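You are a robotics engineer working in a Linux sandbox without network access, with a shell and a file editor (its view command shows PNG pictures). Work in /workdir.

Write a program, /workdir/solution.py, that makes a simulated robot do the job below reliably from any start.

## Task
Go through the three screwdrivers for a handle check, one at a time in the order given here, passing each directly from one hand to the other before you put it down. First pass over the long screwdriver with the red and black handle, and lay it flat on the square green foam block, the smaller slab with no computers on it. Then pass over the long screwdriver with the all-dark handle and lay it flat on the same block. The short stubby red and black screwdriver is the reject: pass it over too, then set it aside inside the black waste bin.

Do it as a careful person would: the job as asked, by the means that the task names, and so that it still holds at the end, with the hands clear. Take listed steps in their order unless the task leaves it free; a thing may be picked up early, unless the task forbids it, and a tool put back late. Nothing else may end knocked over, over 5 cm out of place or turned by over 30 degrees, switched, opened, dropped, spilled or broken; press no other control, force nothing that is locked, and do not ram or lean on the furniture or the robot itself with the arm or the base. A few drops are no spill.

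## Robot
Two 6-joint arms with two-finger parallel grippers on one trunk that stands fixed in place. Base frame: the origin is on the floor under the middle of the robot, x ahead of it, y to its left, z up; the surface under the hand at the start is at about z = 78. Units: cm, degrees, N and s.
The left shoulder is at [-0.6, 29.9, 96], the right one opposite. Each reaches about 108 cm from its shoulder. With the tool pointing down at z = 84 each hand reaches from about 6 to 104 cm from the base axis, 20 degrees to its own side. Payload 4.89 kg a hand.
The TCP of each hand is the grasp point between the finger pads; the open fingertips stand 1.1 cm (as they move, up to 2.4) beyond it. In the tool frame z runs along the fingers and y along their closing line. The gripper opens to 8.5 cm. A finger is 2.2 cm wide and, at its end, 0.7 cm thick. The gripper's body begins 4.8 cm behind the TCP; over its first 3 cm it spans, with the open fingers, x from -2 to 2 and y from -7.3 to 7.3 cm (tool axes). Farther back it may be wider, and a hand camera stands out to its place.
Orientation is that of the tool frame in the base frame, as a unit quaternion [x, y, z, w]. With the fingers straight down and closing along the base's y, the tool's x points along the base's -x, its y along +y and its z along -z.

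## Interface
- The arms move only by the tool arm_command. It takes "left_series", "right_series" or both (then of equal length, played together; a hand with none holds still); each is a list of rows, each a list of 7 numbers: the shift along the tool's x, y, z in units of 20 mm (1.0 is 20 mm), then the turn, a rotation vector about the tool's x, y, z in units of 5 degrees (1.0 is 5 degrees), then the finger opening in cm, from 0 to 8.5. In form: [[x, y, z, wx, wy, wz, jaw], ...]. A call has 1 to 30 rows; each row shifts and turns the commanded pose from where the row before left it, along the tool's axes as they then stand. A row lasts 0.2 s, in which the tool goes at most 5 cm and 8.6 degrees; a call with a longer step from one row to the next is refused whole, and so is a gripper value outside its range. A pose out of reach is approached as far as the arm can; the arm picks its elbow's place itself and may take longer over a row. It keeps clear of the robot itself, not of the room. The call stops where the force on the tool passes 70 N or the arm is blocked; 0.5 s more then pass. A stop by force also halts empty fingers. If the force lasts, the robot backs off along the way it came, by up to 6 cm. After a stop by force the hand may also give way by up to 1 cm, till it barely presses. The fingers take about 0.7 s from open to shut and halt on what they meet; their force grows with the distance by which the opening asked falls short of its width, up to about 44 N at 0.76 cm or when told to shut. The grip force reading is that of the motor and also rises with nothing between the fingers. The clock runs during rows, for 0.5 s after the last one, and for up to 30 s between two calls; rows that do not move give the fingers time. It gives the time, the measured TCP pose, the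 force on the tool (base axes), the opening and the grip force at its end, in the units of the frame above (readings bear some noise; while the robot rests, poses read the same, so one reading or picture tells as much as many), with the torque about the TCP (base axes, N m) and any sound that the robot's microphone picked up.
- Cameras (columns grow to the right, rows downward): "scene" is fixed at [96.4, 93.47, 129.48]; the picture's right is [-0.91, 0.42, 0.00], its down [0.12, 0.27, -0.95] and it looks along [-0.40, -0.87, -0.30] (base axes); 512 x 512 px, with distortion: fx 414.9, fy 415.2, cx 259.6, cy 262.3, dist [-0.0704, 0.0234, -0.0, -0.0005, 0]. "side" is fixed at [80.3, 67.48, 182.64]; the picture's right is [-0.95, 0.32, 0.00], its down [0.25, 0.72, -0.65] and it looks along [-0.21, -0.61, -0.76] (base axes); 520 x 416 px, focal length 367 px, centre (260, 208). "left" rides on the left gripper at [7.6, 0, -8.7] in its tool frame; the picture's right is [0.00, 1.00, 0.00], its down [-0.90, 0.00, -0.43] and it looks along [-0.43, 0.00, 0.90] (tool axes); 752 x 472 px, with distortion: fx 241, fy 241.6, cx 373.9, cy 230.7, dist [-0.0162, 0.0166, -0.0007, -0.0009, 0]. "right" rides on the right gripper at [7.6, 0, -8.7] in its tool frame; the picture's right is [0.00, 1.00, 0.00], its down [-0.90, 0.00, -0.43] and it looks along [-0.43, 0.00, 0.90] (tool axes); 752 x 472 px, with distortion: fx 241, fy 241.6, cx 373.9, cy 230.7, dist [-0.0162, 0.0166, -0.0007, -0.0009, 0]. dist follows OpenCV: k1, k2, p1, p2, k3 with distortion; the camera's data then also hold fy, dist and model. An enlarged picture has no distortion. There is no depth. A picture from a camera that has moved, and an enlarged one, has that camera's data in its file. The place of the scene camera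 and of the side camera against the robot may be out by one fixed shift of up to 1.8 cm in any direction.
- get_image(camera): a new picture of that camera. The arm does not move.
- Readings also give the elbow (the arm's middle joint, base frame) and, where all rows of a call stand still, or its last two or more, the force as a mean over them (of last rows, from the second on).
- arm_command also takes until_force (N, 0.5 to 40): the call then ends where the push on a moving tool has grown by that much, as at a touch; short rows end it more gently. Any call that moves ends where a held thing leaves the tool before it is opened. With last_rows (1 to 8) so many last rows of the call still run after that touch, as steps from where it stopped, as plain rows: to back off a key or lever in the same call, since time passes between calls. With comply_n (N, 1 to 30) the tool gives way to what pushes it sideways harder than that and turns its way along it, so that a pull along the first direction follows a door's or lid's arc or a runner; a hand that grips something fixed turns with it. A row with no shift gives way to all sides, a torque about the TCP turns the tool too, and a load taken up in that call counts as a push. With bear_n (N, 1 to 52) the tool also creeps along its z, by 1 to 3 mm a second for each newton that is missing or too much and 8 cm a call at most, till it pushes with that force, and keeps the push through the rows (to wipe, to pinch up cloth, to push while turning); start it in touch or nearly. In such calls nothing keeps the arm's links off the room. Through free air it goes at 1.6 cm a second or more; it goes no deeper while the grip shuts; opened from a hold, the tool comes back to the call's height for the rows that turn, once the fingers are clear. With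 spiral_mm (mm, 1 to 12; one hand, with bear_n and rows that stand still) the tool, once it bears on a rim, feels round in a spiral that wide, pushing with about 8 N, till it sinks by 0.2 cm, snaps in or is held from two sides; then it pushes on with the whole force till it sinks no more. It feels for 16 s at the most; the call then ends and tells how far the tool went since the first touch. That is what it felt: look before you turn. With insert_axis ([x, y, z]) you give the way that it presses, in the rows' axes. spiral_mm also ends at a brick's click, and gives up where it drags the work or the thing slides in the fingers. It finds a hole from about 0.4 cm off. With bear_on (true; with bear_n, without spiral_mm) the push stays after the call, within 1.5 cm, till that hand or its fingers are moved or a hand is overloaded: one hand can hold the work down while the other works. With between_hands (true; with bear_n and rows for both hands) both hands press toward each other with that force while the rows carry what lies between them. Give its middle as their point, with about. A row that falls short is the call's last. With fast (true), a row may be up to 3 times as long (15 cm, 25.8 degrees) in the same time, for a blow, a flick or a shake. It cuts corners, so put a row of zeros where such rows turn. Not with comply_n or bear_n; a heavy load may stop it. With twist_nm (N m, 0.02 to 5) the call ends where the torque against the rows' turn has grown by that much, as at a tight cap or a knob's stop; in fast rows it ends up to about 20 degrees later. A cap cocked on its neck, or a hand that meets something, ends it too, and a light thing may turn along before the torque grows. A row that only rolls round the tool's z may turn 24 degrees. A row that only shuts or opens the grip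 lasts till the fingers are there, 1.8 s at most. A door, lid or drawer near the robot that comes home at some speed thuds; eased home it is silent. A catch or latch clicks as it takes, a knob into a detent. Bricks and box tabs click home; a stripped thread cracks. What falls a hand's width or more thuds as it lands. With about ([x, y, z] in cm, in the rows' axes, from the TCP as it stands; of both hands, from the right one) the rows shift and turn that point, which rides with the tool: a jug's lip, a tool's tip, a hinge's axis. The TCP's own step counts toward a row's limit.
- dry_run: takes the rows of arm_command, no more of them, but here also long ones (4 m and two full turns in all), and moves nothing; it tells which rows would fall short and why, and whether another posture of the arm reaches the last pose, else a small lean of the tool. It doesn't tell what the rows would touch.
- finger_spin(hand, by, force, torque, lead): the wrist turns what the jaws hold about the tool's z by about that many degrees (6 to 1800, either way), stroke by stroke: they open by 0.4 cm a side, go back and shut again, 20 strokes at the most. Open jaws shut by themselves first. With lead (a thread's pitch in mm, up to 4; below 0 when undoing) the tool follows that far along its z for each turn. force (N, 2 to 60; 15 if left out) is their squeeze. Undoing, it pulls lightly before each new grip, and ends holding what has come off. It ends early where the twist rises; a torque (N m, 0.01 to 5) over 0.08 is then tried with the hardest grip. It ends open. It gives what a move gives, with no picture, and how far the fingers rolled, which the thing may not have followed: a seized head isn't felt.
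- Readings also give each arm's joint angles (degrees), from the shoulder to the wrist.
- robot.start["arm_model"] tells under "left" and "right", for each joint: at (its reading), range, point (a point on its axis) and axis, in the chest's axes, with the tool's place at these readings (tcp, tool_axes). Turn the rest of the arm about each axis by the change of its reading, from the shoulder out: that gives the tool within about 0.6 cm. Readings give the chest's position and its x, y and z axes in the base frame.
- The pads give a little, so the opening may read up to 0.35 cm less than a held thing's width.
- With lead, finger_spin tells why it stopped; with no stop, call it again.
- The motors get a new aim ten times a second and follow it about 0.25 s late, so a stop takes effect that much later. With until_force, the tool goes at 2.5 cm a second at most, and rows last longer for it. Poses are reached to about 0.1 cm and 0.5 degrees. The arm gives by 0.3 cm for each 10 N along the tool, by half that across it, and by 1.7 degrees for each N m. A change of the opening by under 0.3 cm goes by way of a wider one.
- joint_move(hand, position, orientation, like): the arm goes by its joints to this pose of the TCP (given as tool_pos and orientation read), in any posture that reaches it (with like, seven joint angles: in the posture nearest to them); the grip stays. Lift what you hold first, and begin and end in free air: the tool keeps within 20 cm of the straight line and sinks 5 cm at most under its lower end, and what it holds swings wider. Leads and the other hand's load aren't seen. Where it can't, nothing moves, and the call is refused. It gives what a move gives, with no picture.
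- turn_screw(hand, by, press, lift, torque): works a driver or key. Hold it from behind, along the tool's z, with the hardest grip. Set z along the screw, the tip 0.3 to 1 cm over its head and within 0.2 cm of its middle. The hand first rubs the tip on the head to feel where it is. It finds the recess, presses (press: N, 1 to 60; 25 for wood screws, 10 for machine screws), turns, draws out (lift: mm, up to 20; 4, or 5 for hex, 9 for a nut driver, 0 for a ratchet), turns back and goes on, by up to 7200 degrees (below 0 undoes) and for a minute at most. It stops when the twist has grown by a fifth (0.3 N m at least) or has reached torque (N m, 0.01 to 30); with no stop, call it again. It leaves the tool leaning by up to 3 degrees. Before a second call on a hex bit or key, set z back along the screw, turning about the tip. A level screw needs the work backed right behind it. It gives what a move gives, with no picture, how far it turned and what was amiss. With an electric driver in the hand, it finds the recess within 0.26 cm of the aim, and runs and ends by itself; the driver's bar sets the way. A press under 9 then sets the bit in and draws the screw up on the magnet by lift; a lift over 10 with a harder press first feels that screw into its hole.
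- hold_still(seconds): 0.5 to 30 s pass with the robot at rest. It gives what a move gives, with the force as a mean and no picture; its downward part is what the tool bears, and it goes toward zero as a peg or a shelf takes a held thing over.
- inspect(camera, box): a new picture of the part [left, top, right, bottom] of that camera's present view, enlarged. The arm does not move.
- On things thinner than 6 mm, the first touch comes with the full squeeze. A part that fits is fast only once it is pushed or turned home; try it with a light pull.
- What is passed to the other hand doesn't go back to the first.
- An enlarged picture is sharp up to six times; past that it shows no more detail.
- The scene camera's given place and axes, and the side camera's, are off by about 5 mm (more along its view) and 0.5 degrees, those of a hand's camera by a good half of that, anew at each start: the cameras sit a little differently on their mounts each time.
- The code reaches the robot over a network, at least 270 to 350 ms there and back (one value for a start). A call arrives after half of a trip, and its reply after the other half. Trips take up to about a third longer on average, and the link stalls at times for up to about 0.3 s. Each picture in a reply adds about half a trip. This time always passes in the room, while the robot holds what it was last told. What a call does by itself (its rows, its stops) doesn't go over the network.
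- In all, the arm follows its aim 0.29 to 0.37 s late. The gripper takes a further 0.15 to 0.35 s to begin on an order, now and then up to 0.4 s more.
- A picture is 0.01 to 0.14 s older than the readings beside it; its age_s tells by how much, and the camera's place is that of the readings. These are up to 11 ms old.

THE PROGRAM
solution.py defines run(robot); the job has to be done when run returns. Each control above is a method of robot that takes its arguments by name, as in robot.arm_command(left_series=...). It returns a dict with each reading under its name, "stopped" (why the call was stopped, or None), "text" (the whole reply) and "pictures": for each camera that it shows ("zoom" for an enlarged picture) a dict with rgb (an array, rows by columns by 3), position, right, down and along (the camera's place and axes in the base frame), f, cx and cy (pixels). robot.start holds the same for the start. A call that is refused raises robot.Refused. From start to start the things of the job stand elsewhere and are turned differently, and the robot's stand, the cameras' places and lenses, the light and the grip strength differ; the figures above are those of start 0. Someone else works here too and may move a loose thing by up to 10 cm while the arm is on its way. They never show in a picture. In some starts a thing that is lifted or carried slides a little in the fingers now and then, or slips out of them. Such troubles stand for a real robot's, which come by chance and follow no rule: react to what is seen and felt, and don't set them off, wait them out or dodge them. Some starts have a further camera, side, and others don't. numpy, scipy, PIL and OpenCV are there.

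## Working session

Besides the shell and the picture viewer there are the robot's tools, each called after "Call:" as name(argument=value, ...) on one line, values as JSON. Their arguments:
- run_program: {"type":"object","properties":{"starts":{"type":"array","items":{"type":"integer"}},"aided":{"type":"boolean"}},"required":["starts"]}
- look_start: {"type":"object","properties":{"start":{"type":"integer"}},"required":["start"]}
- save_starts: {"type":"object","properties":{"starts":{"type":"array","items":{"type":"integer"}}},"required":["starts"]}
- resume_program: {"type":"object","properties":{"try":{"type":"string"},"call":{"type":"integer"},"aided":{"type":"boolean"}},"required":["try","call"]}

Start 0 reads:
clock: 0.0
left_tool_pos: [37.68, 9.37, 124.11]
left_orientation: [0.0, 1.0, 0.0, 0.0]
left_force: [0.7, -0.6, -0.3]
left_moment: [0.04, 0.01, 0.0]
left_width: 8.53
left_grasp_force: 0.1
left_joint angles: [28.7, -6.0, 0.0, 81.2, 75.2, 90.0, 28.7]
left_elbow: [2.06, 43.67, 138.44]
right_tool_pos: [41.89, -22.24, 128.23]
right_orientation: [0.0, 1.0, 0.0, 0.0]
right_force: [0.5, 0.7, 0.0]
right_moment: [0.0, -0.02, -0.03]
right_width: 8.52
right_grasp_force: 0.1
right_joint angles: [9.8, -10.3, 0.0, 78.4, 68.1, 90.0, 9.8]
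right_elbow: [-1.58, -42.74, 137.83]
chest position: [-0.02, -0.01, 95.99]
chest axes: [[1.0, 0.0, 0.0], [0.0, 1.0, 0.0], [0.0, 0.0, 1.0]]
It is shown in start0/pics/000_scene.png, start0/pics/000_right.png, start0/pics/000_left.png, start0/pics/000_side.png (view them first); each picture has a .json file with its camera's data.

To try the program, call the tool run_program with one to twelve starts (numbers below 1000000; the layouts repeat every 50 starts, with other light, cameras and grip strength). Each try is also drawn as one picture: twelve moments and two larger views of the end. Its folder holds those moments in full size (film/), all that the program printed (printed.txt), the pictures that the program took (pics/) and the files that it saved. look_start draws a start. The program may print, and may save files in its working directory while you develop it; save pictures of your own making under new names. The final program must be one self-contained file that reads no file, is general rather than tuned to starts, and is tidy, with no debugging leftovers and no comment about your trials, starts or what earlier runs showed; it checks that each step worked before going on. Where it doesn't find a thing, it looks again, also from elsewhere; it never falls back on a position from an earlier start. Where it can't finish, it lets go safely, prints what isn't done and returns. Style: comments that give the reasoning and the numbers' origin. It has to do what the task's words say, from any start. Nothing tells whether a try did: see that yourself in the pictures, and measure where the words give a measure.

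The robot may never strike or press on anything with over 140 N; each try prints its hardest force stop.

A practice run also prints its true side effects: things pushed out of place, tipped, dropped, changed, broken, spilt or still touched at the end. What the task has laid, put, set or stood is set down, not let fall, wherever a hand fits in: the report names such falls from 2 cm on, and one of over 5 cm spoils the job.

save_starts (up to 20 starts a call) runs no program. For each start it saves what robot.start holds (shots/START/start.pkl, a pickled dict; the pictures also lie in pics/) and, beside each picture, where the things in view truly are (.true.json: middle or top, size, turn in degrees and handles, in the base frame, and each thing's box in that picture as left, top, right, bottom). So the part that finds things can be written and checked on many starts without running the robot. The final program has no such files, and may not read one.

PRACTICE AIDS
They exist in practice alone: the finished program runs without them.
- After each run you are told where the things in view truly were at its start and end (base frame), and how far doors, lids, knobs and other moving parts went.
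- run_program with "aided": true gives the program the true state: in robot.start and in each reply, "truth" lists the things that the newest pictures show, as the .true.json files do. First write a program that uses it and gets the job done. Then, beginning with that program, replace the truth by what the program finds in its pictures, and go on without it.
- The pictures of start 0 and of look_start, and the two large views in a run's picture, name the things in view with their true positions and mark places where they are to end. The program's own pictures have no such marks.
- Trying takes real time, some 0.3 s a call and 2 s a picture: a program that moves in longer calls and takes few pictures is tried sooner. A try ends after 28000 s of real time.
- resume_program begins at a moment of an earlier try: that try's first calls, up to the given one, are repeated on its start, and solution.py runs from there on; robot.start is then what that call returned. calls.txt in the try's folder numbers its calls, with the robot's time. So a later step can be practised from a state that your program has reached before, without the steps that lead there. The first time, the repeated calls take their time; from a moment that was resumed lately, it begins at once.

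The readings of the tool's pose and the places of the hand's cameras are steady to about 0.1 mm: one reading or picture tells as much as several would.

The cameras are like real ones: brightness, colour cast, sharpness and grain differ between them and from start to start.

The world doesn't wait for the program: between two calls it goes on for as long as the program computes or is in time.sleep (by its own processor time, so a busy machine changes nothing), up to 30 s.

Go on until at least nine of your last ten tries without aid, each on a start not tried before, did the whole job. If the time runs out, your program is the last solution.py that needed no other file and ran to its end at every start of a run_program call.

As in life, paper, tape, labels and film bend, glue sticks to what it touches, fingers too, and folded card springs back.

```bash
cd /workdir; ls -laR . | head -50; cat start0/pics/*.json; nproc; free -g; python3 -V; python3 -m pip list 2>/dev/null
```

```text
.:
total 16
drwxr-xr-x  4 agent agent 4096 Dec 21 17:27 .
drwxr-xr-x 22 root  root  4096 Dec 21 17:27 ..
drwxr-xr-x  2 agent agent 4096 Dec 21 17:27 pics
drwxr-xr-x  3 agent agent 4096 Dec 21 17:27 start0

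./pics:
total 8
drwxr-xr-x 2 agent agent 4096 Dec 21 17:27 .
drwxr-xr-x 4 agent agent 4096 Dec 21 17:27 ..

./start0:
total 12
drwxr-xr-x 3 agent agent 4096 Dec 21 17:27 .
drwxr-xr-x 4 agent agent 4096 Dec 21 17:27 ..
drwxr-xr-x 2 agent agent 4096 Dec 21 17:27 pics

./start0/pics:
total 1636
drwxr-xr-x 2 agent agent   4096 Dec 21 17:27 .
drwxr-xr-x 3 agent agent   4096 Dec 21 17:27 ..
-rw-r--r-- 1 agent agent    268 Jan  1  1970 000_left.json
-rw-r--r-- 1 agent agent 452217 Jan  1  1970 000_left.png
-rw-r--r-- 1 agent agent    268 Jan  1  1970 000_right.json
-rw-r--r-- 1 agent agent 447564 Jan  1  1970 000_right.png
-rw-r--r-- 1 agent agent    272 Jan  1  1970 000_scene.json
-rw-r--r-- 1 agent agent 381906 Jan  1  1970 000_scene.png
-rw-r--r-- 1 agent agent    193 Jan  1  1970 000_side.json
-rw-r--r-- 1 agent agent 360311 Jan  1  1970 000_side.png
{"position": [30.16, 9.4, 132.82], "right": [-0.0003, 1.0, 0.0004], "down": [0.903, 0.0001, 0.4296], "along": [0.4296, 0.0005, -0.903], "f": 241.0, "cx": 373.9, "cy": 230.7, "fy": 241.6, "dist": [-0.0162, 0.0166, -0.0007, -0.0009, 0], "model": "radial", "age_s": 0.05}{"position": [34.3, -22.29, 136.81], "right": [-0.0002, 1.0, 0.0005], "down": [0.903, 0.0, 0.4297], "along": [0.4297, 0.0006, -0.903], "f": 241.0, "cx": 373.9, "cy": 230.7, "fy": 241.6, "dist": [-0.0162, 0.0166, -0.0007, -0.0009, 0], "model": "radial", "age_s": 0.028}{"position": [96.4, 93.47, 129.48], "right": [-0.9079, 0.4192, 0.0], "down": [0.1246, 0.2698, -0.9548], "along": [-0.4003, -0.8669, -0.2972], "f": 414.9, "cx": 259.6, "cy": 262.3, "fy": 415.2, "dist": [-0.0704, 0.0234, -0.0, -0.0005, 0], "model": "radial", "age_s": 0.029}{"position": [80.3, 67.48, 182.64], "right": [-0.946, 0.3243, 0.0], "down": [0.2472, 0.721, -0.6474], "along": [-0.2099, -0.6124, -0.7622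], "f": 367.0, "cx": 260.0, "cy": 208.0, "age_s": 0.023}2
               total        used        free      shared  buff/cache   available
Mem:               3           0           3           0           0           3
Swap:              0           0           0
Python 3.13.15
```

View /workdir/start0/pics/000_scene.png

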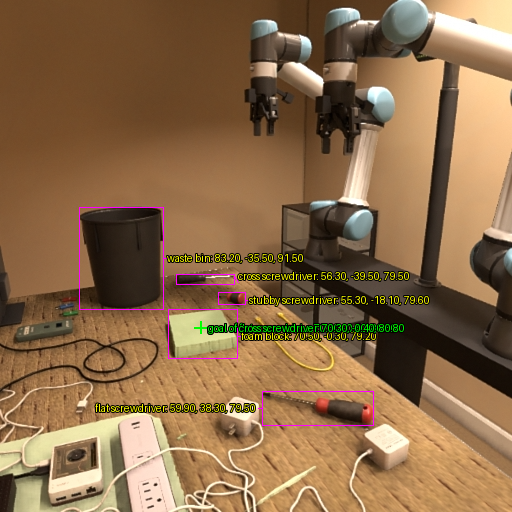

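View /workdir/start0/pics/000_side.png

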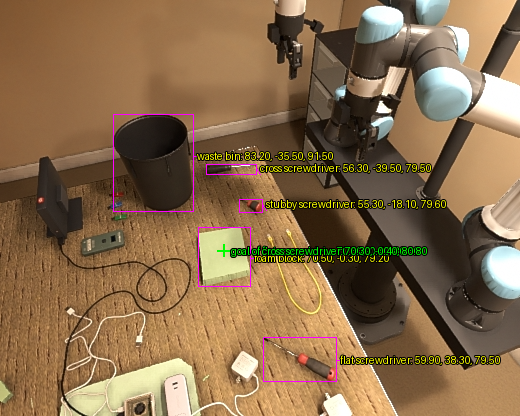

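View /workdir/start0/pics/000_left.png

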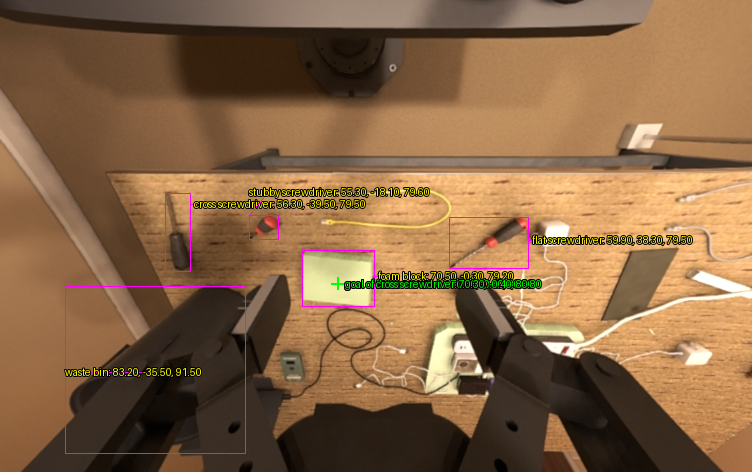

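View /workdir/start0/pics/000_right.png

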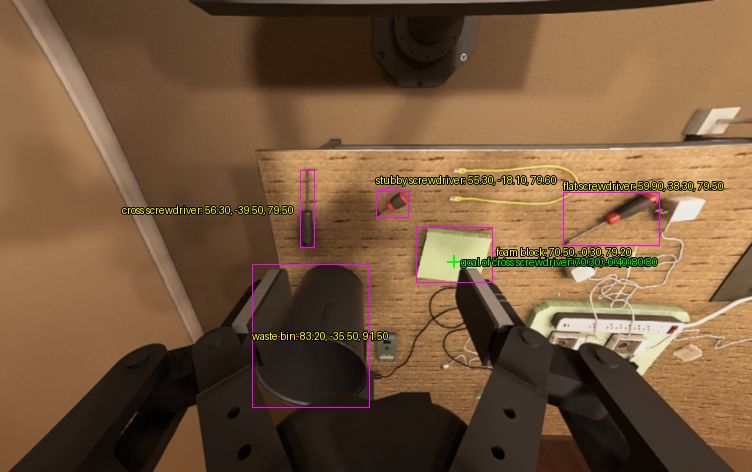

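Call:
save_starts(starts=[0,1,2,3,4,5,6,7,8,9,10,11,12,13,14,15,16,17,18,19])

```text
shots/0: start.pkl, pics/000_scene.true.json, pics/000_right.true.json, pics/000_left.true.json, pics/000_side.true.json
shots/1: start.pkl, pics/000_scene.true.json, pics/000_right.true.json, pics/000_left.true.json, pics/000_side.true.json
shots/2: start.pkl, pics/000_scene.true.json, pics/000_right.true.json, pics/000_left.true.json, pics/000_side.true.json
shots/3: start.pkl, pics/000_scene.true.json, pics/000_right.true.json, pics/000_left.true.json, pics/000_side.true.json
shots/4: start.pkl, pics/000_scene.true.json, pics/000_right.true.json, pics/000_left.true.json, pics/000_side.true.json
shots/5: start.pkl, pics/000_scene.true.json, pics/000_right.true.json, pics/000_left.true.json, pics/000_side.true.json
shots/6: start.pkl, pics/000_scene.true.json, pics/000_right.true.json, pics/000_left.true.json, pics/000_side.true.json
shots/7: start.pkl, pics/000_scene.true.json, pics/000_right.true.json, pics/000_left.true.json, pics/000_side.true.json
shots/8: start.pkl, pics/000_scene.true.json, pics/000_right.true.json, pics/000_left.true.json, pics/000_side.true.json
shots/9: start.pkl, pics/000_scene.true.json, pics/000_right.true.json, pics/000_left.true.json, pics/000_side.true.json
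shots/10: start.pkl, pics/000_scene.true.json, pics/000_right.true.json, pics/000_left.true.json, pics/000_side.true.json
shots/11: start.pkl, pics/000_scene.true.json, pics/000_right.true.json, pics/000_left.true.json, pics/000_side.true.json
shots/12: start.pkl, pics/000_scene.true.json, pics/000_right.true.json, pics/000_left.true.json, pics/000_side.true.json
shots/13: start.pkl, pics/000_scene.true.json, pics/000_right.true.json, pics/000_left.true.json, pics/000_side.true.json
shots/14: start.pkl, pics/000_scene.true.json, pics/000_right.true.json, pics/000_left.true.json, pics/000_side.true.json
shots/15: start.pkl, pics/000_scene.true.json, pics/000_right.true.json, pics/000_left.true.json, pics/000_side.true.json
shots/16: start.pkl, pics/000_scene.true.json, pics/000_right.true.json, pics/000_left.true.json, pics/000_side.true.json
shots/17: start.pkl, pics/000_scene.true.json, pics/000_right.true.json, pics/000_left.true.json, pics/000_side.true.json
shots/18: start.pkl, pics/000_scene.true.json, pics/000_right.true.json, pics/000_left.true.json, pics/000_side.true.json
shots/19: start.pkl, pics/000_scene.true.json, pics/000_right.true.json, pics/000_left.true.json, pics/000_side.true.json
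```

```bash
cd /workdir; ls shots/0/pics; cat shots/0/pics/000_left.true.json; echo; python3 -c "
import pickle
d=pickle.load(open('shots/0/start.pkl','rb'))
for k,v in d.items():
    if k=='pictures':
        for c,p in v.items(): print(c,{a:(b.shape if a=='rgb' else b) for a,b in p.items()})
    else: print(repr(k),v)
"; python3 -c "import cv2,scipy,numpy;print(cv2.__version__,scipy.__version__,numpy.__version__)"; python3 -c "import matplotlib"; python3 -c "import sklearn"; python3 -c "import torch"
```

```text
000_left.json
000_left.png
000_left.true.json
000_right.json
000_right.png
000_right.true.json
000_scene.json
000_scene.png
000_scene.true.json
000_side.json
000_side.png
000_side.true.json
{"time_s": 0.0, "things": [{"name": "flat screwdriver", "centre": [59.9, 38.3, 79.5], "size": [21.4, 3.4, 3.1], "yaw": -48.0, "tilt": 0, "foot_top_z": [78.0, 81.1], "handles": [[55.9, 42.8, 79.5]], "box": [449, 217, 528, 268]}, {"name": "foam block", "centre": [70.5, -0.3, 79.2], "size": [19.2, 21.0, 2.5], "yaw": 6.0, "tilt": 0, "foot_top_z": [78.0, 80.5], "box": [302, 250, 374, 306]}, {"name": "cross screwdriver", "centre": [56.3, -39.5, 79.5], "size": [20.4, 3.4, 3.1], "yaw": 174.0, "tilt": 0, "foot_top_z": [78.0, 81.1], "handles": [[61.9, -40.1, 79.5]], "box": [165, 193, 190, 271]}, {"name": "stubby screwdriver", "centre": [55.3, -18.1, 79.6], "size": [9.5, 3.6, 3.3], "yaw": -52.0, "tilt": 0, "foot_top_z": [78.0, 81.3], "handles": [[53.7, -16.1, 79.6]], "box": [249, 215, 278, 239]}, {"name": "waste bin", "centre": [83.2, -35.5, 91.5], "size": [24.0, 24.0, 27.0], "yaw": -166.0, "tilt": 0, "foot_top_z": [78.0, 105.0], "box": [65, 286, 245, 453]}]}
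'stopped' None
'text' clock: 0.0
left_tool_pos: [37.68, 9.37, 124.11]
left_orientation: [0.0, 1.0, 0.0, 0.0]
left_force: [0.7, -0.6, -0.3]
left_moment: [0.04, 0.01, 0.0]
left_width: 8.53
left_grasp_force: 0.1
left_joint angles: [28.7, -6.0, 0.0, 81.2, 75.2, 90.0, 28.7]
left_elbow: [2.06, 43.67, 138.44]
right_tool_pos: [41.89, -22.24, 128.23]
right_orientation: [0.0, 1.0, 0.0, 0.0]
right_force: [0.5, 0.7, 0.0]
right_moment: [0.0, -0.02, -0.03]
right_width: 8.52
right_grasp_force: 0.1
right_joint angles: [9.8, -10.3, 0.0, 78.4, 68.1, 90.0, 9.8]
right_elbow: [-1.58, -42.74, 137.83]
chest position: [-0.02, -0.01, 95.99]
chest axes: [[1.0, 0.0, 0.0], [0.0, 1.0, 0.0], [0.0, 0.0, 1.0]]
'clock' 0.0
'left_tool_pos' [37.68, 9.37, 124.11]
'left_orientation' [0.0, 1.0, 0.0, 0.0]
'left_force' [0.7, -0.6, -0.3]
'left_moment' [0.04, 0.01, 0.0]
'left_width' 8.53
'left_grasp_force' 0.1
'left_joint angles' [28.7, -6.0, 0.0, 81.2, 75.2, 90.0, 28.7]
'left_elbow' [2.06, 43.67, 138.44]
'right_tool_pos' [41.89, -22.24, 128.23]
'right_orientation' [0.0, 1.0, 0.0, 0.0]
'right_force' [0.5, 0.7, 0.0]
'right_moment' [0.0, -0.02, -0.03]
'right_width' 8.52
'right_grasp_force' 0.1
'right_joint angles' [9.8, -10.3, 0.0, 78.4, 68.1, 90.0, 9.8]
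'right_elbow' [-1.58, -42.74, 137.83]
'chest position' [-0.02, -0.01, 95.99]
'chest axes' [[1.0, 0.0, 0.0], [0.0, 1.0, 0.0], [0.0, 0.0, 1.0]]
scene {'position': array([ 96.4 ,  93.47, 129.48]), 'right': array([-0.9079,  0.4192,  0.    ]), 'down': array([ 0.1246,  0.2698, -0.9548]), 'along': array([-0.4003, -0.8669, -0.2972]), 'f': 414.9, 'cx': 259.6, 'cy': 262.3, 'fy': 415.2, 'dist': array([-0.0704,  0.0234, -0.    , -0.0005,  0.    ]), 'model': 'radial', 'age_s': 0.029, 'rgb': (512, 512, 3)}
right {'position': array([ 34.3 , -22.29, 136.81]), 'right': array([-2.e-04,  1.e+00,  5.e-04]), 'down': array([0.903 , 0.    , 0.4297]), 'along': array([ 4.297e-01,  6.000e-04, -9.030e-01]), 'f': 241.0, 'cx': 373.9, 'cy': 230.7, 'fy': 241.6, 'dist': array([-0.0162,  0.0166, -0.0007, -0.0009,  0.    ]), 'model': 'radial', 'age_s': 0.028, 'rgb': (472, 752, 3)}
left {'position': array([ 30.16,   9.4 , 132.82]), 'right': array([-3.e-04,  1.e+00,  4.e-04]), 'down': array([9.030e-01, 1.000e-04, 4.296e-01]), 'along': array([ 4.296e-01,  5.000e-04, -9.030e-01]), 'f': 241.0, 'cx': 373.9, 'cy': 230.7, 'fy': 241.6, 'dist': array([-0.0162,  0.0166, -0.0007, -0.0009,  0.    ]), 'model': 'radial', 'age_s': 0.05, 'rgb': (472, 752, 3)}
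side {'position': array([ 80.3 ,  67.48, 182.64]), 'right': array([-0.946 ,  0.3243,  0.    ]), 'down': array([ 0.2472,  0.721 , -0.6474]), 'along': array([-0.2099, -0.6124, -0.7622]), 'f': 367.0, 'cx': 260.0, 'cy': 208.0, 'age_s': 0.023, 'rgb': (416, 520, 3)}
'arm_model' {'left': {'at': [28.73, -6.0, 0.0, 81.17, 75.17, 89.99, 28.72], 'range': [[-170.0, 170.0], [-95.0, 112.0], [0.0, 0.0], [2.0, 164.0], [-66.0, 273.0], [-170.0, 170.0], [-175.0, 175.0]], 'point': [[6.0, 42.0, 0.0], [-0.63, 29.9, 0.0], [-0.63, 29.9, 0.0], [1.77, 43.52, 42.27], [34.99, 25.31, 52.31], [28.89, 14.17, 52.31], [37.66, 9.37, 42.31]], 'axis': [[0.0, 0.0, -1.0], [0.4806, 0.8769, 0.0], [0.0, 0.0, 0.0], [0.4806, 0.8769, 0.0], [-0.4806, -0.8769, 0.0], [0.8769, -0.4806, 0.0001], [0.0, 0.0001, 1.0]], 'slides': [False, False, False, False, False, False, False], 'tcp': [37.66, 9.36, 28.1], 'tool_axes': [[-1.0, 0.0, 0.0], [0.0, 1.0, -0.0001], [0.0, -0.0001, -1.0]]}, 'right': {'at': [9.76, -10.35, 0.0, 78.43, 68.08, 90.0, 9.76], 'range': [[-170.0, 170.0], [-95.0, 112.0], [0.0, 0.0], [2.0, 164.0], [-66.0, 273.0], [-170.0, 170.0], [-175.0, 175.0]], 'point': [[6.0, -42.0, 0.0], [3.66, -28.4, 0.0], [3.66, -28.4, 0.0], [-1.64, -42.6, 41.81], [34.2, -36.44, 56.44], [32.04, -23.92, 56.44], [41.9, -22.23, 46.44]], 'axis': [[0.0, 0.0, 1.0], [-0.1696, 0.9855, 0.0], [0.0, 0.0, 0.0], [-0.1696, 0.9855, 0.0], [0.1696, -0.9855, 0.0], [-0.9855, -0.1696, 0.0], [0.0, 0.0, -1.0]], 'slides': [False, False, False, False, False, False, False], 'tcp': [41.9, -22.23, 32.24], 'tool_axes': [[-1.0, 0.0, 0.0], [0.0, 1.0, 0.0], [0.0, 0.0, -1.0]]}}
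4.12.0 1.16.1 2.3.5Traceback (most recent call last):
  File "<string>", line 1, in <module>
    import matplotlib
ModuleNotFoundError: No module named 'matplotlib'
Traceback (most recent call last):
  File "<string>", line 1, in <module>
    import sklearn
ModuleNotFoundError: No module named 'sklearn'
Traceback (most recent call last):
  File "<string>", line 1, in <module>
    import torch
ModuleNotFoundError: No module named 'torch'
```

```bash
cd /workdir; python3 -c "
import pickle,json,glob
for s in range(20):
    d=pickle.load(open(f'shots/{s}/start.pkl','rb'))
    print(s,list(d['pictures']),d['left_tool_pos'],d['right_tool_pos'],d['chest position'], d['pictures']['scene']['position'])
    seen={}
    for f in glob.glob(f'shots/{s}/pics/*.true.json'):
        t=json.load(open(f))
        for o in (t if isinstance(t,list) else t.get('things',t)):
            seen[o['name']]=o
    for n in sorted(seen):
        o=seen[n]
        print('   ',{k:v for k,v in o.items() if k!='box'})
" | cut -c1-260
```

```text
0 ['scene', 'right', 'left', 'side'] [37.68, 9.37, 124.11] [41.89, -22.24, 128.23] [-0.02, -0.01, 95.99] [ 96.4   93.47 129.48]
    {'name': 'cross screwdriver', 'centre': [56.3, -39.5, 79.5], 'size': [20.4, 3.4, 3.1], 'yaw': 174.0, 'tilt': 0, 'foot_top_z': [78.0, 81.1], 'handles': [[61.9, -40.1, 79.5]]}
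    {'name': 'flat screwdriver', 'centre': [59.9, 38.3, 79.5], 'size': [21.4, 3.4, 3.1], 'yaw': -48.0, 'tilt': 0, 'foot_top_z': [78.0, 81.1], 'handles': [[55.9, 42.8, 79.5]]}
    {'name': 'foam block', 'centre': [70.5, -0.3, 79.2], 'size': [19.2, 21.0, 2.5], 'yaw': 6.0, 'tilt': 0, 'foot_top_z': [78.0, 80.5]}
    {'name': 'stubby screwdriver', 'centre': [55.3, -18.1, 79.6], 'size': [9.5, 3.6, 3.3], 'yaw': -52.0, 'tilt': 0, 'foot_top_z': [78.0, 81.3], 'handles': [[53.7, -16.1, 79.6]]}
    {'name': 'waste bin', 'centre': [83.2, -35.5, 91.5], 'size': [24.0, 24.0, 27.0], 'yaw': -166.0, 'tilt': 0, 'foot_top_z': [78.0, 105.0]}
1 ['scene', 'right', 'left', 'side'] [45.01, 14.98, 124.14] [39.83, -25.74, 129.7] [0.02, -0.01, 96.01] [137.52  56.05 139.24]
    {'name': 'cross screwdriver', 'centre': [63.0, -32.0, 79.5], 'size': [20.4, 3.4, 3.1], 'yaw': 90.0, 'tilt': 0, 'foot_top_z': [78.0, 81.1], 'handles': [[63.0, -37.6, 79.5]]}
    {'name': 'flat screwdriver', 'centre': [69.6, 32.5, 79.5], 'size': [21.4, 3.4, 3.1], 'yaw': -86.0, 'tilt': 0, 'foot_top_z': [78.0, 81.1], 'handles': [[69.2, 38.5, 79.5]]}
    {'name': 'foam block', 'centre': [87.3, -2.5, 79.2], 'size': [19.2, 21.0, 2.5], 'yaw': -78.0, 'tilt': 0, 'foot_top_z': [78.0, 80.5]}
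    {'name': 'stubby screwdriver', 'centre': [60.0, -7.7, 79.6], 'size': [9.5, 3.6, 3.3], 'yaw': 18.0, 'tilt': 0, 'foot_top_z': [78.0, 81.3], 'handles': [[57.5, -8.5, 79.6]]}
    {'name': 'waste bin', 'centre': [80.9, -35.9, 91.5], 'size': [24.0, 24.0, 27.0], 'yaw': 171.0, 'tilt': 0, 'foot_top_z': [78.0, 105.0]}
2 ['scene', 'right', 'left', 'side'] [38.21, 6.86, 124.08] [32.0, -21.91, 131.56] [-0.02, -0.0, 96.0] [  5.38 -84.57 130.66]
    {'name': 'cross screwdriver', 'centre': [59.8, -43.1, 79.5], 'size': [20.4, 3.4, 3.1], 'yaw': 50.0, 'tilt': 0, 'foot_top_z': [78.0, 81.1], 'handles': [[56.2, -47.4, 79.5]]}
    {'name': 'flat screwdriver', 'centre': [55.0, 38.2, 79.5], 'size': [21.4, 3.4, 3.1], 'yaw': -171.0, 'tilt': 0, 'foot_top_z': [78.0, 81.1], 'handles': [[60.9, 39.2, 79.5]]}
    {'name': 'foam block', 'centre': [73.2, 9.2, 79.2], 'size': [19.2, 21.0, 2.5], 'yaw': 128.0, 'tilt': 0, 'foot_top_z': [78.0, 80.5]}
    {'name': 'stubby screwdriver', 'centre': [49.9, -16.6, 79.6], 'size': [9.5, 3.6, 3.3], 'yaw': 161.0, 'tilt': 0, 'foot_top_z': [78.0, 81.3], 'handles': [[52.4, -17.4, 79.6]]}
    {'name': 'waste bin', 'centre': [84.2, -28.1, 91.5], 'size': [24.0, 24.0, 27.0], 'yaw': 78.0, 'tilt': 0, 'foot_top_z': [78.0, 105.0]}
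3 ['scene', 'right', 'left', 'side'] [37.91, 8.3, 126.77] [43.52, -35.31, 129.05] [0.0, -0.0, 95.99] [ 89.55  78.19 140.1 ]
    {'name': 'cross screwdriver', 'centre': [51.1, -39.6, 79.5], 'size': [20.4, 3.4, 3.1], 'yaw': 71.0, 'tilt': 0, 'foot_top_z': [78.0, 81.1], 'handles': [[49.3, -44.9, 79.5]]}
    {'name': 'flat screwdriver', 'centre': [54.8, 22.6, 79.5], 'size': [21.4, 3.4, 3.1], 'yaw': -80.0, 'tilt': 0, 'foot_top_z': [78.0, 81.1], 'handles': [[53.7, 28.5, 79.5]]}
    {'name': 'foam block', 'centre': [75.4, 1.8, 79.2], 'size': [19.2, 21.0, 2.5], 'yaw': -167.0, 'tilt': 0, 'foot_top_z': [78.0, 80.5]}
    {'name': 'stubby screwdriver', 'centre': [41.0, -15.1, 79.6], 'size': [9.5, 3.6, 3.3], 'yaw': -112.0, 'tilt': 0, 'foot_top_z': [78.0, 81.3], 'handles': [[42.0, -12.7, 79.6]]}
    {'name': 'waste bin', 'centre': [76.4, -34.1, 91.5], 'size': [24.0, 24.0, 27.0], 'yaw': -162.0, 'tilt': 0, 'foot_top_z': [78.0, 105.0]}
4 ['scene', 'right', 'left', 'side'] [38.4, 5.6, 124.1] [32.15, -21.67, 131.46] [-0.0, -0.01, 95.99] [130.11  27.38 140.6 ]
    {'name': 'cross screwdriver', 'centre': [51.1, -37.4, 79.5], 'size': [20.4, 3.4, 3.1], 'yaw': 56.0, 'tilt': 0, 'foot_top_z': [78.0, 81.1], 'handles': [[47.9, -42.1, 79.5]]}
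    {'name': 'flat screwdriver', 'centre': [57.5, 15.0, 79.5], 'size': [21.4, 3.4, 3.1], 'yaw': 121.0, 'tilt': 0, 'foot_top_z': [78.0, 81.1], 'handles': [[60.6, 9.9, 79.5]]}
    {'name': 'foam block', 'centre': [80.2, -4.8, 79.2], 'size': [19.2, 21.0, 2.5], 'yaw': -162.0, 'tilt': 0, 'foot_top_z': [78.0, 80.5]}
    {'name': 'stubby screwdriver', 'centre': [41.8, -15.9, 79.6], 'size': [9.5, 3.6, 3.3], 'yaw': -56.0, 'tilt': 0, 'foot_top_z': [78.0, 81.3], 'handles': [[40.3, -13.7, 79.6]]}
    {'name': 'waste bin', 'centre': [72.8, -36.9, 91.5], 'size': [24.0, 24.0, 27.0], 'yaw': 1.0, 'tilt': 0, 'foot_top_z': [78.0, 105.0]}
5 ['scene', 'right', 'left', 'side'] [37.39, 10.43, 124.11] [35.2, -16.29, 129.0] [0.01, -0.0, 95.99] [ 90.68  86.26 140.54]
    {'name': 'cross screwdriver', 'centre': [53.0, -32.0, 79.5], 'size': [20.4, 3.4, 3.1], 'yaw': 90.0, 'tilt': 0, 'foot_top_z': [78.0, 81.1], 'handles': [[53.0, -37.6, 79.5]]}
    {'name': 'flat screwdriver', 'centre': [51.6, 38.7, 79.5], 'size': [21.4, 3.4, 3.1], 'yaw': -161.0, 'tilt': 0, 'foot_top_z': [78.0, 81.1], 'handles': [[57.3, 40.7, 79.5]]}
    {'name': 'foam block', 'centre': [77.1, -0.7, 79.2], 'size': [19.2, 21.0, 2.5], 'yaw': -5.0, 'tilt': 0, 'foot_top_z': [78.0, 80.5]}
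    {'name': 'stubby screwdriver', 'centre': [47.4, -12.8, 79.6], 'size': [9.5, 3.6, 3.3], 'yaw': 88.0, 'tilt': 0, 'foot_top_z': [78.0, 81.3], 'handles': [[47.3, -15.4, 79.6]]}
    {'name': 'waste bin', 'centre': [73.5, -31.0, 91.5], 'size': [24.0, 24.0, 27.0], 'yaw': 125.0, 'tilt': 0, 'foot_top_z': [78.0, 105.0]}
6 ['scene', 'right', 'left', 'side'] [38.25, 6.45, 127.22] [33.98, -18.73, 132.75] [-0.03, -0.0, 96.02] [ 77.08 -99.77 125.4 ]
    {'name': 'cross screwdriver', 'centre': [59.8, -43.9, 79.5], 'size': [20.4, 3.4, 3.1], 'yaw': -148.0, 'tilt': 0, 'foot_top_z': [78.0, 81.1], 'handles': [[64.6, -40.9, 79.5]]}
    {'name': 'flat screwdriver', 'centre': [63.5, 25.6, 79.5], 'size': [21.4, 3.4, 3.1], 'yaw': 78.0, 'tilt': 0, 'foot_top_z': [78.0, 81.1], 'handles': [[62.2, 19.7, 79.5]]}
    {'name': 'foam block', 'centre': [71.4, 1.1, 79.2], 'size': [19.2, 21.0, 2.5], 'yaw': 95.0, 'tilt': 0, 'foot_top_z': [78.0, 80.5]}
    {'name': 'stubby screwdriver', 'centre': [58.8, -18.3, 79.6], 'size': [9.5, 3.6, 3.3], 'yaw': -58.0, 'tilt': 0, 'foot_top_z': [78.0, 81.3], 'handles': [[57.4, -16.1, 79.6]]}
    {'name': 'waste bin', 'centre': [84.8, -26.2, 91.5], 'size': [24.0, 24.0, 27.0], 'yaw': -174.0, 'tilt': 0, 'foot_top_z': [78.0, 105.0]}
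7 ['scene', 'right', 'left', 'side'] [37.0, 11.67, 127.31] [33.43, -19.73, 132.01] [0.02, -0.01, 96.02] [  3.62 -78.31 143.05]
    {'name': 'cross screwdriver', 'centre': [52.9, -33.9, 79.5], 'size': [20.4, 3.4, 3.1], 'yaw': 36.0, 'tilt': 0, 'foot_top_z': [78.0, 81.1], 'handles': [[48.3, -37.2, 79.5]]}
    {'name': 'flat screwdriver', 'centre': [56.7, 42.6, 79.5], 'size': [21.4, 3.4, 3.1], 'yaw': -147.0, 'tilt': 0, 'foot_top_z': [78.0, 81.1], 'handles': [[61.8, 45.9, 79.5]]}
    {'name': 'foam block', 'centre': [70.9, 2.9, 79.2], 'size': [19.2, 21.0, 2.5], 'yaw': -80.0, 'tilt': 0, 'foot_top_z': [78.0, 80.5]}
    {'name': 'stubby screwdriver', 'centre': [44.3, -13.5, 79.6], 'size': [9.5, 3.6, 3.3], 'yaw': 65.0, 'tilt': 0, 'foot_top_z': [78.0, 81.3], 'handles': [[43.2, -15.9, 79.6]]}
    {'name': 'waste bin', 'centre': [80.0, -31.4, 91.5], 'size': [24.0, 24.0, 27.0], 'yaw': 92.0, 'tilt': 0, 'foot_top_z': [78.0, 105.0]}
8 ['scene', 'right', 'left', 'side'] [37.66, 9.36, 127.19] [32.75, -20.73, 133.68] [0.01, 0.01, 96.0] [ 59.47  91.19 148.74]
    {'name': 'cross screwdriver', 'centre': [61.8, -47.2, 79.5], 'size': [20.4, 3.4, 3.1], 'yaw': -7.0, 'tilt': 0, 'foot_top_z': [78.0, 81.1], 'handles': [[56.2, -46.5, 79.5]]}
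    {'name': 'flat screwdriver', 'centre': [68.0, 36.0, 79.5], 'size': [21.4, 3.4, 3.1], 'yaw': 90.0, 'tilt': 0, 'foot_top_z': [78.0, 81.1], 'handles': [[68.0, 30.0, 79.5]]}
    {'name': 'foam block', 'centre': [89.0, -11.7, 79.2], 'size': [19.2, 21.0, 2.5], 'yaw': 64.0, 'tilt': 0, 'foot_top_z': [78.0, 80.5]}
    {'name': 'stubby screwdriver', 'centre': [54.8, -23.9, 79.6], 'size': [9.5, 3.6, 3.3], 'yaw': 76.0, 'tilt': 0, 'foot_top_z': [78.0, 81.3], 'handles': [[54.2, -26.4, 79.6]]}
    {'name': 'waste bin', 'centre': [87.1, -40.1, 91.5], 'size': [24.0, 24.0, 27.0], 'yaw': -1.0, 'tilt': 0, 'foot_top_z': [78.0, 105.0]}
9 ['scene', 'right', 'left', 'side'] [37.89, 8.31, 124.08] [46.22, -31.73, 127.23] [-0.02, 0.0, 96.0] [  9.29  83.6  146.86]
    {'name': 'cross screwdriver', 'centre': [57.7, -32.0, 79.5], 'size': [20.4, 3.4, 3.1], 'yaw': -132.0, 'tilt': 0, 'foot_top_z': [78.0, 81.1], 'handles': [[61.5, -27.8, 79.5]]}
    {'name': 'flat screwdriver', 'centre': [60.8, 38.9, 79.5], 'size': [21.4, 3.4, 3.1], 'yaw': -97.0, 'tilt': 0, 'foot_top_z': [78.0, 81.1], 'handles': [[61.6, 44.9, 79.5]]}
    {'name': 'foam block', 'centre': [71.0, 0.3, 79.2], 'size': [19.2, 21.0, 2.5], 'yaw': -95.0, 'tilt': 0, 'foot_top_z': [78.0, 80.5]}
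    {'name': 'stubby screwdriver', 'centre': [49.0, -12.2, 79.6], 'size': [9.5, 3.6, 3.3], 'yaw': -15.0, 'tilt': 0, 'foot_top_z': [78.0, 81.3], 'handles': [[46.5, -11.5, 79.6]]}
    {'name': 'waste bin', 'centre': [84.8, -31.9, 91.5], 'size': [24.0, 24.0, 27.0], 'yaw': -170.0, 'tilt': 0, 'foot_top_z': [78.0, 105.0]}
10 ['scene', 'right', 'left', 'side'] [38.39, 5.67, 130.6] [40.98, -23.87, 127.52] [-0.01, 0.01, 96.01] [121.09  72.02 132.56]
    {'name': 'cross screwdriver', 'centre': [63.4, -23.5, 79.5], 'size': [20.4, 3.4, 3.1], 'yaw': 87.0, 'tilt': 0, 'foot_top_z': [78.0, 81.1], 'handles': [[63.1, -29.1, 79.5]]}
    {'name': 'flat screwdriver', 'centre': [63.0, 31.0, 79.5], 'size': [21.4, 3.4, 3.1], 'yaw': 90.0, 'tilt': 0, 'foot_top_z': [78.0, 81.1], 'handles': [[63.0, 25.0, 79.5]]}
    {'name': 'foam block', 'centre': [85.6, -6.7, 79.2], 'size': [19.2, 21.0, 2.5], 'yaw': 165.0, 'tilt': 0, 'foot_top_z': [78.0, 80.5]}
    {'name': 'stubby screwdriver', 'centre': [53.0, -16.5, 79.6], 'size': [9.5, 3.6, 3.3], 'yaw': 37.0, 'tilt': 0, 'foot_top_z': [78.0, 81.3], 'handles': [[50.9, -18.1, 79.6]]}
    {'name': 'waste bin', 'centre': [81.4, -41.4, 91.5], 'size': [24.0, 24.0, 27.0], 'yaw': -5.0, 'tilt': 0, 'foot_top_z': [78.0, 105.0]}
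11 ['scene', 'right', 'left', 'side'] [38.32, 6.06, 129.82] [41.18, -23.47, 127.81] [0.0, -0.0, 96.0] [  2.56  83.89 124.41]
    {'name': 'cross screwdriver', 'centre': [55.7, -21.1, 79.5], 'size': [20.4, 3.4, 3.1], 'yaw': -89.0, 'tilt': 0, 'foot_top_z': [78.0, 81.1], 'handles': [[55.6, -15.4, 79.5]]}
    {'name': 'flat screwdriver', 'centre': [43.2, 34.5, 79.5], 'size': [21.4, 3.4, 3.1], 'yaw': -41.0, 'tilt': 0, 'foot_top_z': [78.0, 81.1], 'handles': [[38.6, 38.5, 79.5]]}
    {'name': 'foam block', 'centre': [78.4, -6.2, 79.2], 'size': [19.2, 21.0, 2.5], 'yaw': 40.0, 'tilt': 0, 'foot_top_z': [78.0, 80.5]}
    {'name': 'stubby screwdriver', 'centre': [39.9, -17.4, 79.6], 'size': [9.5, 3.6, 3.3], 'yaw': -133.0, 'tilt': 0, 'foot_top_z': [78.0, 81.3], 'handles': [[41.7, -15.5, 79.6]]}
    {'name': 'waste bin', 'centre': [77.7, -44.3, 91.5], 'size': [24.0, 24.0, 27.0], 'yaw': -106.0, 'tilt': 0, 'foot_top_z': [78.0, 105.0]}
12 ['scene', 'right', 'left', 'side'] [37.94, 8.05, 124.06] [43.05, -19.86, 124.1] [-0.01, 0.0, 96.0] [ 74.36  89.75 146.07]
    {'name': 'cross screwdriver', 'centre': [65.7, -36.8, 79.5], 'size': [20.4, 3.4, 3.1], 'yaw': 124.0, 'tilt': 0, 'foot_top_z': [78.0, 81.1], 'handles': [[68.9, -41.5, 79.5]]}
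    {'name': 'flat screwdriver', 'centre': [61.5, 39.4, 79.5], 'size': [21.4, 3.4, 3.1], 'yaw': -22.0, 'tilt': 0, 'foot_top_z': [78.0, 81.1], 'handles': [[55.9, 41.6, 79.5]]}
    {'name': 'foam block', 'centre': [84.4, 2.4, 79.2], 'size': [19.2, 21.0, 2.5], 'yaw': -116.0, 'tilt': 0, 'foot_top_z': [78.0, 80.5]}
    {'name': 'stubby screwdriver', 'centre': [56.4, -20.7, 79.6], 'size': [9.5, 3.6, 3.3], 'yaw': -178.0, 'tilt': 0, 'foot_top_z': [78.0, 81.3], 'handles': [[59.0, -20.6, 79.6]]}
    {'name': 'waste bin', 'centre': [87.0, -25.0, 91.5], 'size': [24.0, 24.0, 27.0], 'yaw': 90.0, 'tilt': 0, 'foot_top_z': [78.0, 105.0]}
13 ['scene', 'right', 'left', 'side'] [37.38, 10.4, 128.62] [32.93, -20.5, 133.64] [-0.01, -0.0, 96.0] [111.12  73.95 141.52]
    {'name': 'cross screwdriver', 'centre': [52.8, -32.3, 79.5], 'size': [20.4, 3.4, 3.1], 'yaw': -46.0, 'tilt': 0, 'foot_top_z': [78.0, 81.1], 'handles': [[48.9, -28.2, 79.5]]}
    {'name': 'flat screwdriver', 'centre': [55.0, 34.1, 79.5], 'size': [21.4, 3.4, 3.1], 'yaw': 15.0, 'tilt': 0, 'foot_top_z': [78.0, 81.1], 'handles': [[49.2, 32.5, 79.5]]}
    {'name': 'foam block', 'centre': [76.8, -8.7, 79.2], 'size': [19.2, 21.0, 2.5], 'yaw': -5.0, 'tilt': 0, 'foot_top_z': [78.0, 80.5]}
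    {'name': 'stubby screwdriver', 'centre': [45.1, -20.1, 79.6], 'size': [9.5, 3.6, 3.3], 'yaw': 177.0, 'tilt': 0, 'foot_top_z': [78.0, 81.3], 'handles': [[47.7, -20.2, 79.6]]}
    {'name': 'waste bin', 'centre': [78.8, -43.7, 91.5], 'size': [24.0, 24.0, 27.0], 'yaw': -119.0, 'tilt': 0, 'foot_top_z': [78.0, 105.0]}
14 ['scene', 'right', 'left', 'side'] [38.36, 5.99, 129.33] [45.52, -39.23, 127.38] [-0.0, -0.0, 95.99] [ 56.93  75.83 146.49]
    {'name': 'cross screwdriver', 'centre': [61.6, -34.2, 79.5], 'size': [20.4, 3.4, 3.1], 'yaw': -94.0, 'tilt': 0, 'foot_top_z': [78.0, 81.1], 'handles': [[62.0, -28.5, 79.5]]}
    {'name': 'flat screwdriver', 'centre': [68.0, 17.9, 79.5], 'size': [21.4, 3.4, 3.1], 'yaw': 101.0, 'tilt': 0, 'foot_top_z': [78.0, 81.1], 'handles': [[69.2, 12.0, 79.5]]}
    {'name': 'foam block', 'centre': [83.8, -7.9, 79.2], 'size': [19.2, 21.0, 2.5], 'yaw': -172.0, 'tilt': 0, 'foot_top_z': [78.0, 80.5]}
    {'name': 'stubby screwdriver', 'centre': [55.5, -19.2, 79.6], 'size': [9.5, 3.6, 3.3], 'yaw': -179.0, 'tilt': 0, 'foot_top_z': [78.0, 81.3], 'handles': [[58.1, -19.1, 79.6]]}
    {'name': 'waste bin', 'centre': [84.2, -38.8, 91.5], 'size': [24.0, 24.0, 27.0], 'yaw': 126.0, 'tilt': 0, 'foot_top_z': [78.0, 105.0]}
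15 ['scene', 'right', 'left', 'side'] [38.6, 4.13, 124.1] [45.8, -37.87, 127.47] [0.0, -0.01, 95.99] [102.68  78.9  142.21]
    {'name': 'cross screwdriver', 'centre': [45.2, -41.4, 79.5], 'size': [20.4, 3.4, 3.1], 'yaw': -154.0, 'tilt': 0, 'foot_top_z': [78.0, 81.1], 'handles': [[50.3, -38.9, 79.5]]}
    {'name': 'flat screwdriver', 'centre': [55.7, 36.1, 79.5], 'size': [21.4, 3.4, 3.1], 'yaw': 86.0, 'tilt': 0, 'foot_top_z': [78.0, 81.1], 'handles': [[55.3, 30.1, 79.5]]}
    {'name': 'foam block', 'centre': [74.4, -0.5, 79.2], 'size': [19.2, 21.0, 2.5], 'yaw': 18.0, 'tilt': 0, 'foot_top_z': [78.0, 80.5]}
    {'name': 'stubby screwdriver', 'centre': [45.6, -15.9, 79.6], 'size': [9.5, 3.6, 3.3], 'yaw': 24.0, 'tilt': 0, 'foot_top_z': [78.0, 81.3], 'handles': [[43.2, -17.0, 79.6]]}
    {'name': 'waste bin', 'centre': [70.9, -37.6, 91.5], 'size': [24.0, 24.0, 27.0], 'yaw': -4.0, 'tilt': 0, 'foot_top_z': [78.0, 105.0]}
16 ['scene', 'right', 'left', 'side'] [37.78, 8.84, 131.53] [33.64, -19.36, 132.32] [-0.01, -0.0, 96.0] [ -8.03 -68.85 136.87]
    {'name': 'cross screwdriver', 'centre': [53.4, -35.6, 79.5], 'size': [20.4, 3.4, 3.1], 'yaw': 23.0, 'tilt': 0, 'foot_top_z': [78.0, 81.1], 'handles': [[48.2, -37.8, 79.5]]}
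    {'name': 'flat screwdriver', 'centre': [57.6, 38.7, 79.5], 'size': [21.4, 3.4, 3.1], 'yaw': 20.0, 'tilt': 0, 'foot_top_z': [78.0, 81.1], 'handles': [[51.9, 36.7, 79.5]]}
    {'name': 'foam block', 'centre': [83.5, -9.6, 79.2], 'size': [19.2, 21.0, 2.5], 'yaw': -167.0, 'tilt': 0, 'foot_top_z': [78.0, 80.5]}
    {'name': 'stubby screwdriver', 'centre': [50.4, -20.3, 79.6], 'size': [9.5, 3.6, 3.3], 'yaw': -110.0, 'tilt': 0, 'foot_top_z': [78.0, 81.3], 'handles': [[51.3, -17.9, 79.6]]}
    {'name': 'waste bin', 'centre': [79.1, -37.7, 91.5], 'size': [24.0, 24.0, 27.0], 'yaw': -88.0, 'tilt': 0, 'foot_top_z': [78.0, 105.0]}
17 ['scene', 'right', 'left', 'side'] [36.32, 13.7, 126.9] [35.46, -15.71, 128.83] [0.01, 0.0, 96.0] [ 10.13 -78.97 145.46]
    {'name': 'cross screwdriver', 'centre': [58.2, -30.0, 79.5], 'size': [20.4, 3.4, 3.1], 'yaw': -134.0, 'tilt': 0, 'foot_top_z': [78.0, 81.1], 'handles': [[62.1, -26.0, 79.5]]}
    {'name': 'flat screwdriver', 'centre': [55.6, 39.3, 79.5], 'size': [21.4, 3.4, 3.1], 'yaw': -173.0, 'tilt': 0, 'foot_top_z': [78.0, 81.1], 'handles': [[61.6, 40.0, 79.5]]}
    {'name': 'foam block', 'centre': [69.9, 3.8, 79.2], 'size': [19.2, 21.0, 2.5], 'yaw': -91.0, 'tilt': 0, 'foot_top_z': [78.0, 80.5]}
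    {'name': 'stubby screwdriver', 'centre': [51.0, -15.3, 79.6], 'size': [9.5, 3.6, 3.3], 'yaw': -90.0, 'tilt': 0, 'foot_top_z': [78.0, 81.3], 'handles': [[51.0, -12.7, 79.6]]}
    {'name': 'waste bin', 'centre': [83.7, -31.7, 91.5], 'size': [24.0, 24.0, 27.0], 'yaw': -77.0, 'tilt': 0, 'foot_top_z': [78.0, 105.0]}
18 ['scene', 'right', 'left', 'side'] [37.44, 10.22, 129.53] [40.56, -24.52, 127.22] [-0.03, -0.01, 96.01] [123.23  71.11 142.52]
    {'name': 'cross screwdriver', 'centre': [56.8, -44.2, 79.5], 'size': [20.4, 3.4, 3.1], 'yaw': -23.0, 'tilt': 0, 'foot_top_z': [78.0, 81.1], 'handles': [[51.6, -42.0, 79.5]]}
    {'name': 'flat screwdriver', 'centre': [58.5, 37.4, 79.5], 'size': [21.4, 3.4, 3.1], 'yaw': 29.0, 'tilt': 0, 'foot_top_z': [78.0, 81.1], 'handles': [[53.2, 34.5, 79.5]]}
    {'name': 'foam block', 'centre': [77.5, -0.3, 79.2], 'size': [19.2, 21.0, 2.5], 'yaw': -133.0, 'tilt': 0, 'foot_top_z': [78.0, 80.5]}
    {'name': 'stubby screwdriver', 'centre': [46.2, -23.1, 79.6], 'size': [9.5, 3.6, 3.3], 'yaw': 63.0, 'tilt': 0, 'foot_top_z': [78.0, 81.3], 'handles': [[45.0, -25.4, 79.6]]}
    {'name': 'waste bin', 'centre': [84.3, -40.7, 91.5], 'size': [24.0, 24.0, 27.0], 'yaw': 175.0, 'tilt': 0, 'foot_top_z': [78.0, 105.0]}
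19 ['scene', 'right', 'left', 'side'] [34.42, 17.97, 129.01] [34.55, -17.66, 133.54] [-0.01, -0.01, 96.0] [ 98.58  84.57 146.67]
    {'name': 'cross screwdriver', 'centre': [55.4, -27.6, 79.5], 'size': [20.4, 3.4, 3.1], 'yaw': 152.0, 'tilt': 0, 'foot_top_z': [78.0, 81.1], 'handles': [[60.4, -30.2, 79.5]]}
    {'name': 'flat screwdriver', 'centre': [57.9, 41.7, 79.5], 'size': [21.4, 3.4, 3.1], 'yaw': 161.0, 'tilt': 0, 'foot_top_z': [78.0, 81.1], 'handles': [[63.6, 39.8, 79.5]]}
    {'name': 'foam block', 'centre': [67.4, 18.8, 79.2], 'size': [19.2, 21.0, 2.5], 'yaw': 89.0, 'tilt': 0, 'foot_top_z': [78.0, 80.5]}
    {'name': 'stubby screwdriver', 'centre': [48.2, -7.2, 79.6], 'size': [9.5, 3.6, 3.3], 'yaw': 15.0, 'tilt': 0, 'foot_top_z': [78.0, 81.3], 'handles': [[45.7, -7.9, 79.6]]}
    {'name': 'waste bin', 'centre': [79.7, -22.1, 91.5], 'size': [24.0, 24.0, 27.0], 'yaw': 179.0, 'tilt': 0, 'foot_top_z': [78.0, 105.0]}
```

Call:
save_starts(starts=[20,21,22,23,24,25,26,27,28,29,30,31,32,33,34,35,36,37,38,39])

```text
shots/20: start.pkl, pics/000_scene.true.json, pics/000_right.true.json, pics/000_left.true.json, pics/000_side.true.json
shots/21: start.pkl, pics/000_scene.true.json, pics/000_right.true.json, pics/000_left.true.json, pics/000_side.true.json
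shots/22: start.pkl, pics/000_scene.true.json, pics/000_right.true.json, pics/000_left.true.json, pics/000_side.true.json
shots/23: start.pkl, pics/000_scene.true.json, pics/000_right.true.json, pics/000_left.true.json, pics/000_side.true.json
shots/24: start.pkl, pics/000_scene.true.json, pics/000_right.true.json, pics/000_left.true.json, pics/000_side.true.json
shots/25: start.pkl, pics/000_scene.true.json, pics/000_right.true.json, pics/000_left.true.json, pics/000_side.true.json
shots/26: start.pkl, pics/000_scene.true.json, pics/000_right.true.json, pics/000_left.true.json, pics/000_side.true.json
shots/27: start.pkl, pics/000_scene.true.json, pics/000_right.true.json, pics/000_left.true.json, pics/000_side.true.json
shots/28: start.pkl, pics/000_scene.true.json, pics/000_right.true.json, pics/000_left.true.json, pics/000_side.true.json
shots/29: start.pkl, pics/000_scene.true.json, pics/000_right.true.json, pics/000_left.true.json, pics/000_side.true.json
shots/30: start.pkl, pics/000_scene.true.json, pics/000_right.true.json, pics/000_left.true.json, pics/000_side.true.json
shots/31: start.pkl, pics/000_scene.true.json, pics/000_right.true.json, pics/000_left.true.json, pics/000_side.true.json
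shots/32: start.pkl, pics/000_scene.true.json, pics/000_right.true.json, pics/000_left.true.json, pics/000_side.true.json
shots/33: start.pkl, pics/000_scene.true.json, pics/000_right.true.json, pics/000_left.true.json, pics/000_side.true.json
shots/34: start.pkl, pics/000_scene.true.json, pics/000_right.true.json, pics/000_left.true.json, pics/000_side.true.json
shots/35: start.pkl, pics/000_scene.true.json, pics/000_right.true.json, pics/000_left.true.json, pics/000_side.true.json
shots/36: start.pkl, pics/000_scene.true.json, pics/000_right.true.json, pics/000_left.true.json, pics/000_side.true.json
shots/37: start.pkl, pics/000_scene.true.json, pics/000_right.true.json, pics/000_left.true.json, pics/000_side.true.json
shots/38: start.pkl, pics/000_scene.true.json, pics/000_right.true.json, pics/000_left.true.json, pics/000_side.true.json
shots/39: start.pkl, pics/000_scene.true.json, pics/000_right.true.json, pics/000_left.true.json, pics/000_side.true.json
```

```bash
cd /workdir; mkdir -p dev; cat > dev/mont.py <<'E'
import pickle,sys,cv2,numpy as np
def mont(ims,cols,path):
    h=max(i.shape[0] for i in ims); w=max(i.shape[1] for i in ims)
    rows=(len(ims)+cols-1)//cols
    M=np.zeros((rows*h,cols*w,3),np.uint8)
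    for k,i in enumerate(ims):
        if i.ndim==2: i=np.dstack([i]*3)
        M[k//cols*h:k//cols*h+i.shape[0],k%cols*w:k%cols*w+i.shape[1]]=i
    cv2.imwrite(path,M[...,::-1])
if __name__=='__main__':
    cam=sys.argv[1]; ims=[]
    for s in map(int,sys.argv[3:]):
        d=pickle.load(open(f'shots/{s}/start.pkl','rb'))
        i=d['pictures'][cam]['rgb'].copy()
        cv2.putText(i,str(s),(5,25),0,0.8,(255,255,0),2)
        ims.append(i)
    mont(ims,int(sys.argv[2]),'dev/m.png')
E
python3 dev/mont.py right 2 1 2 3 4 5 6
```

```text
(no output)
```

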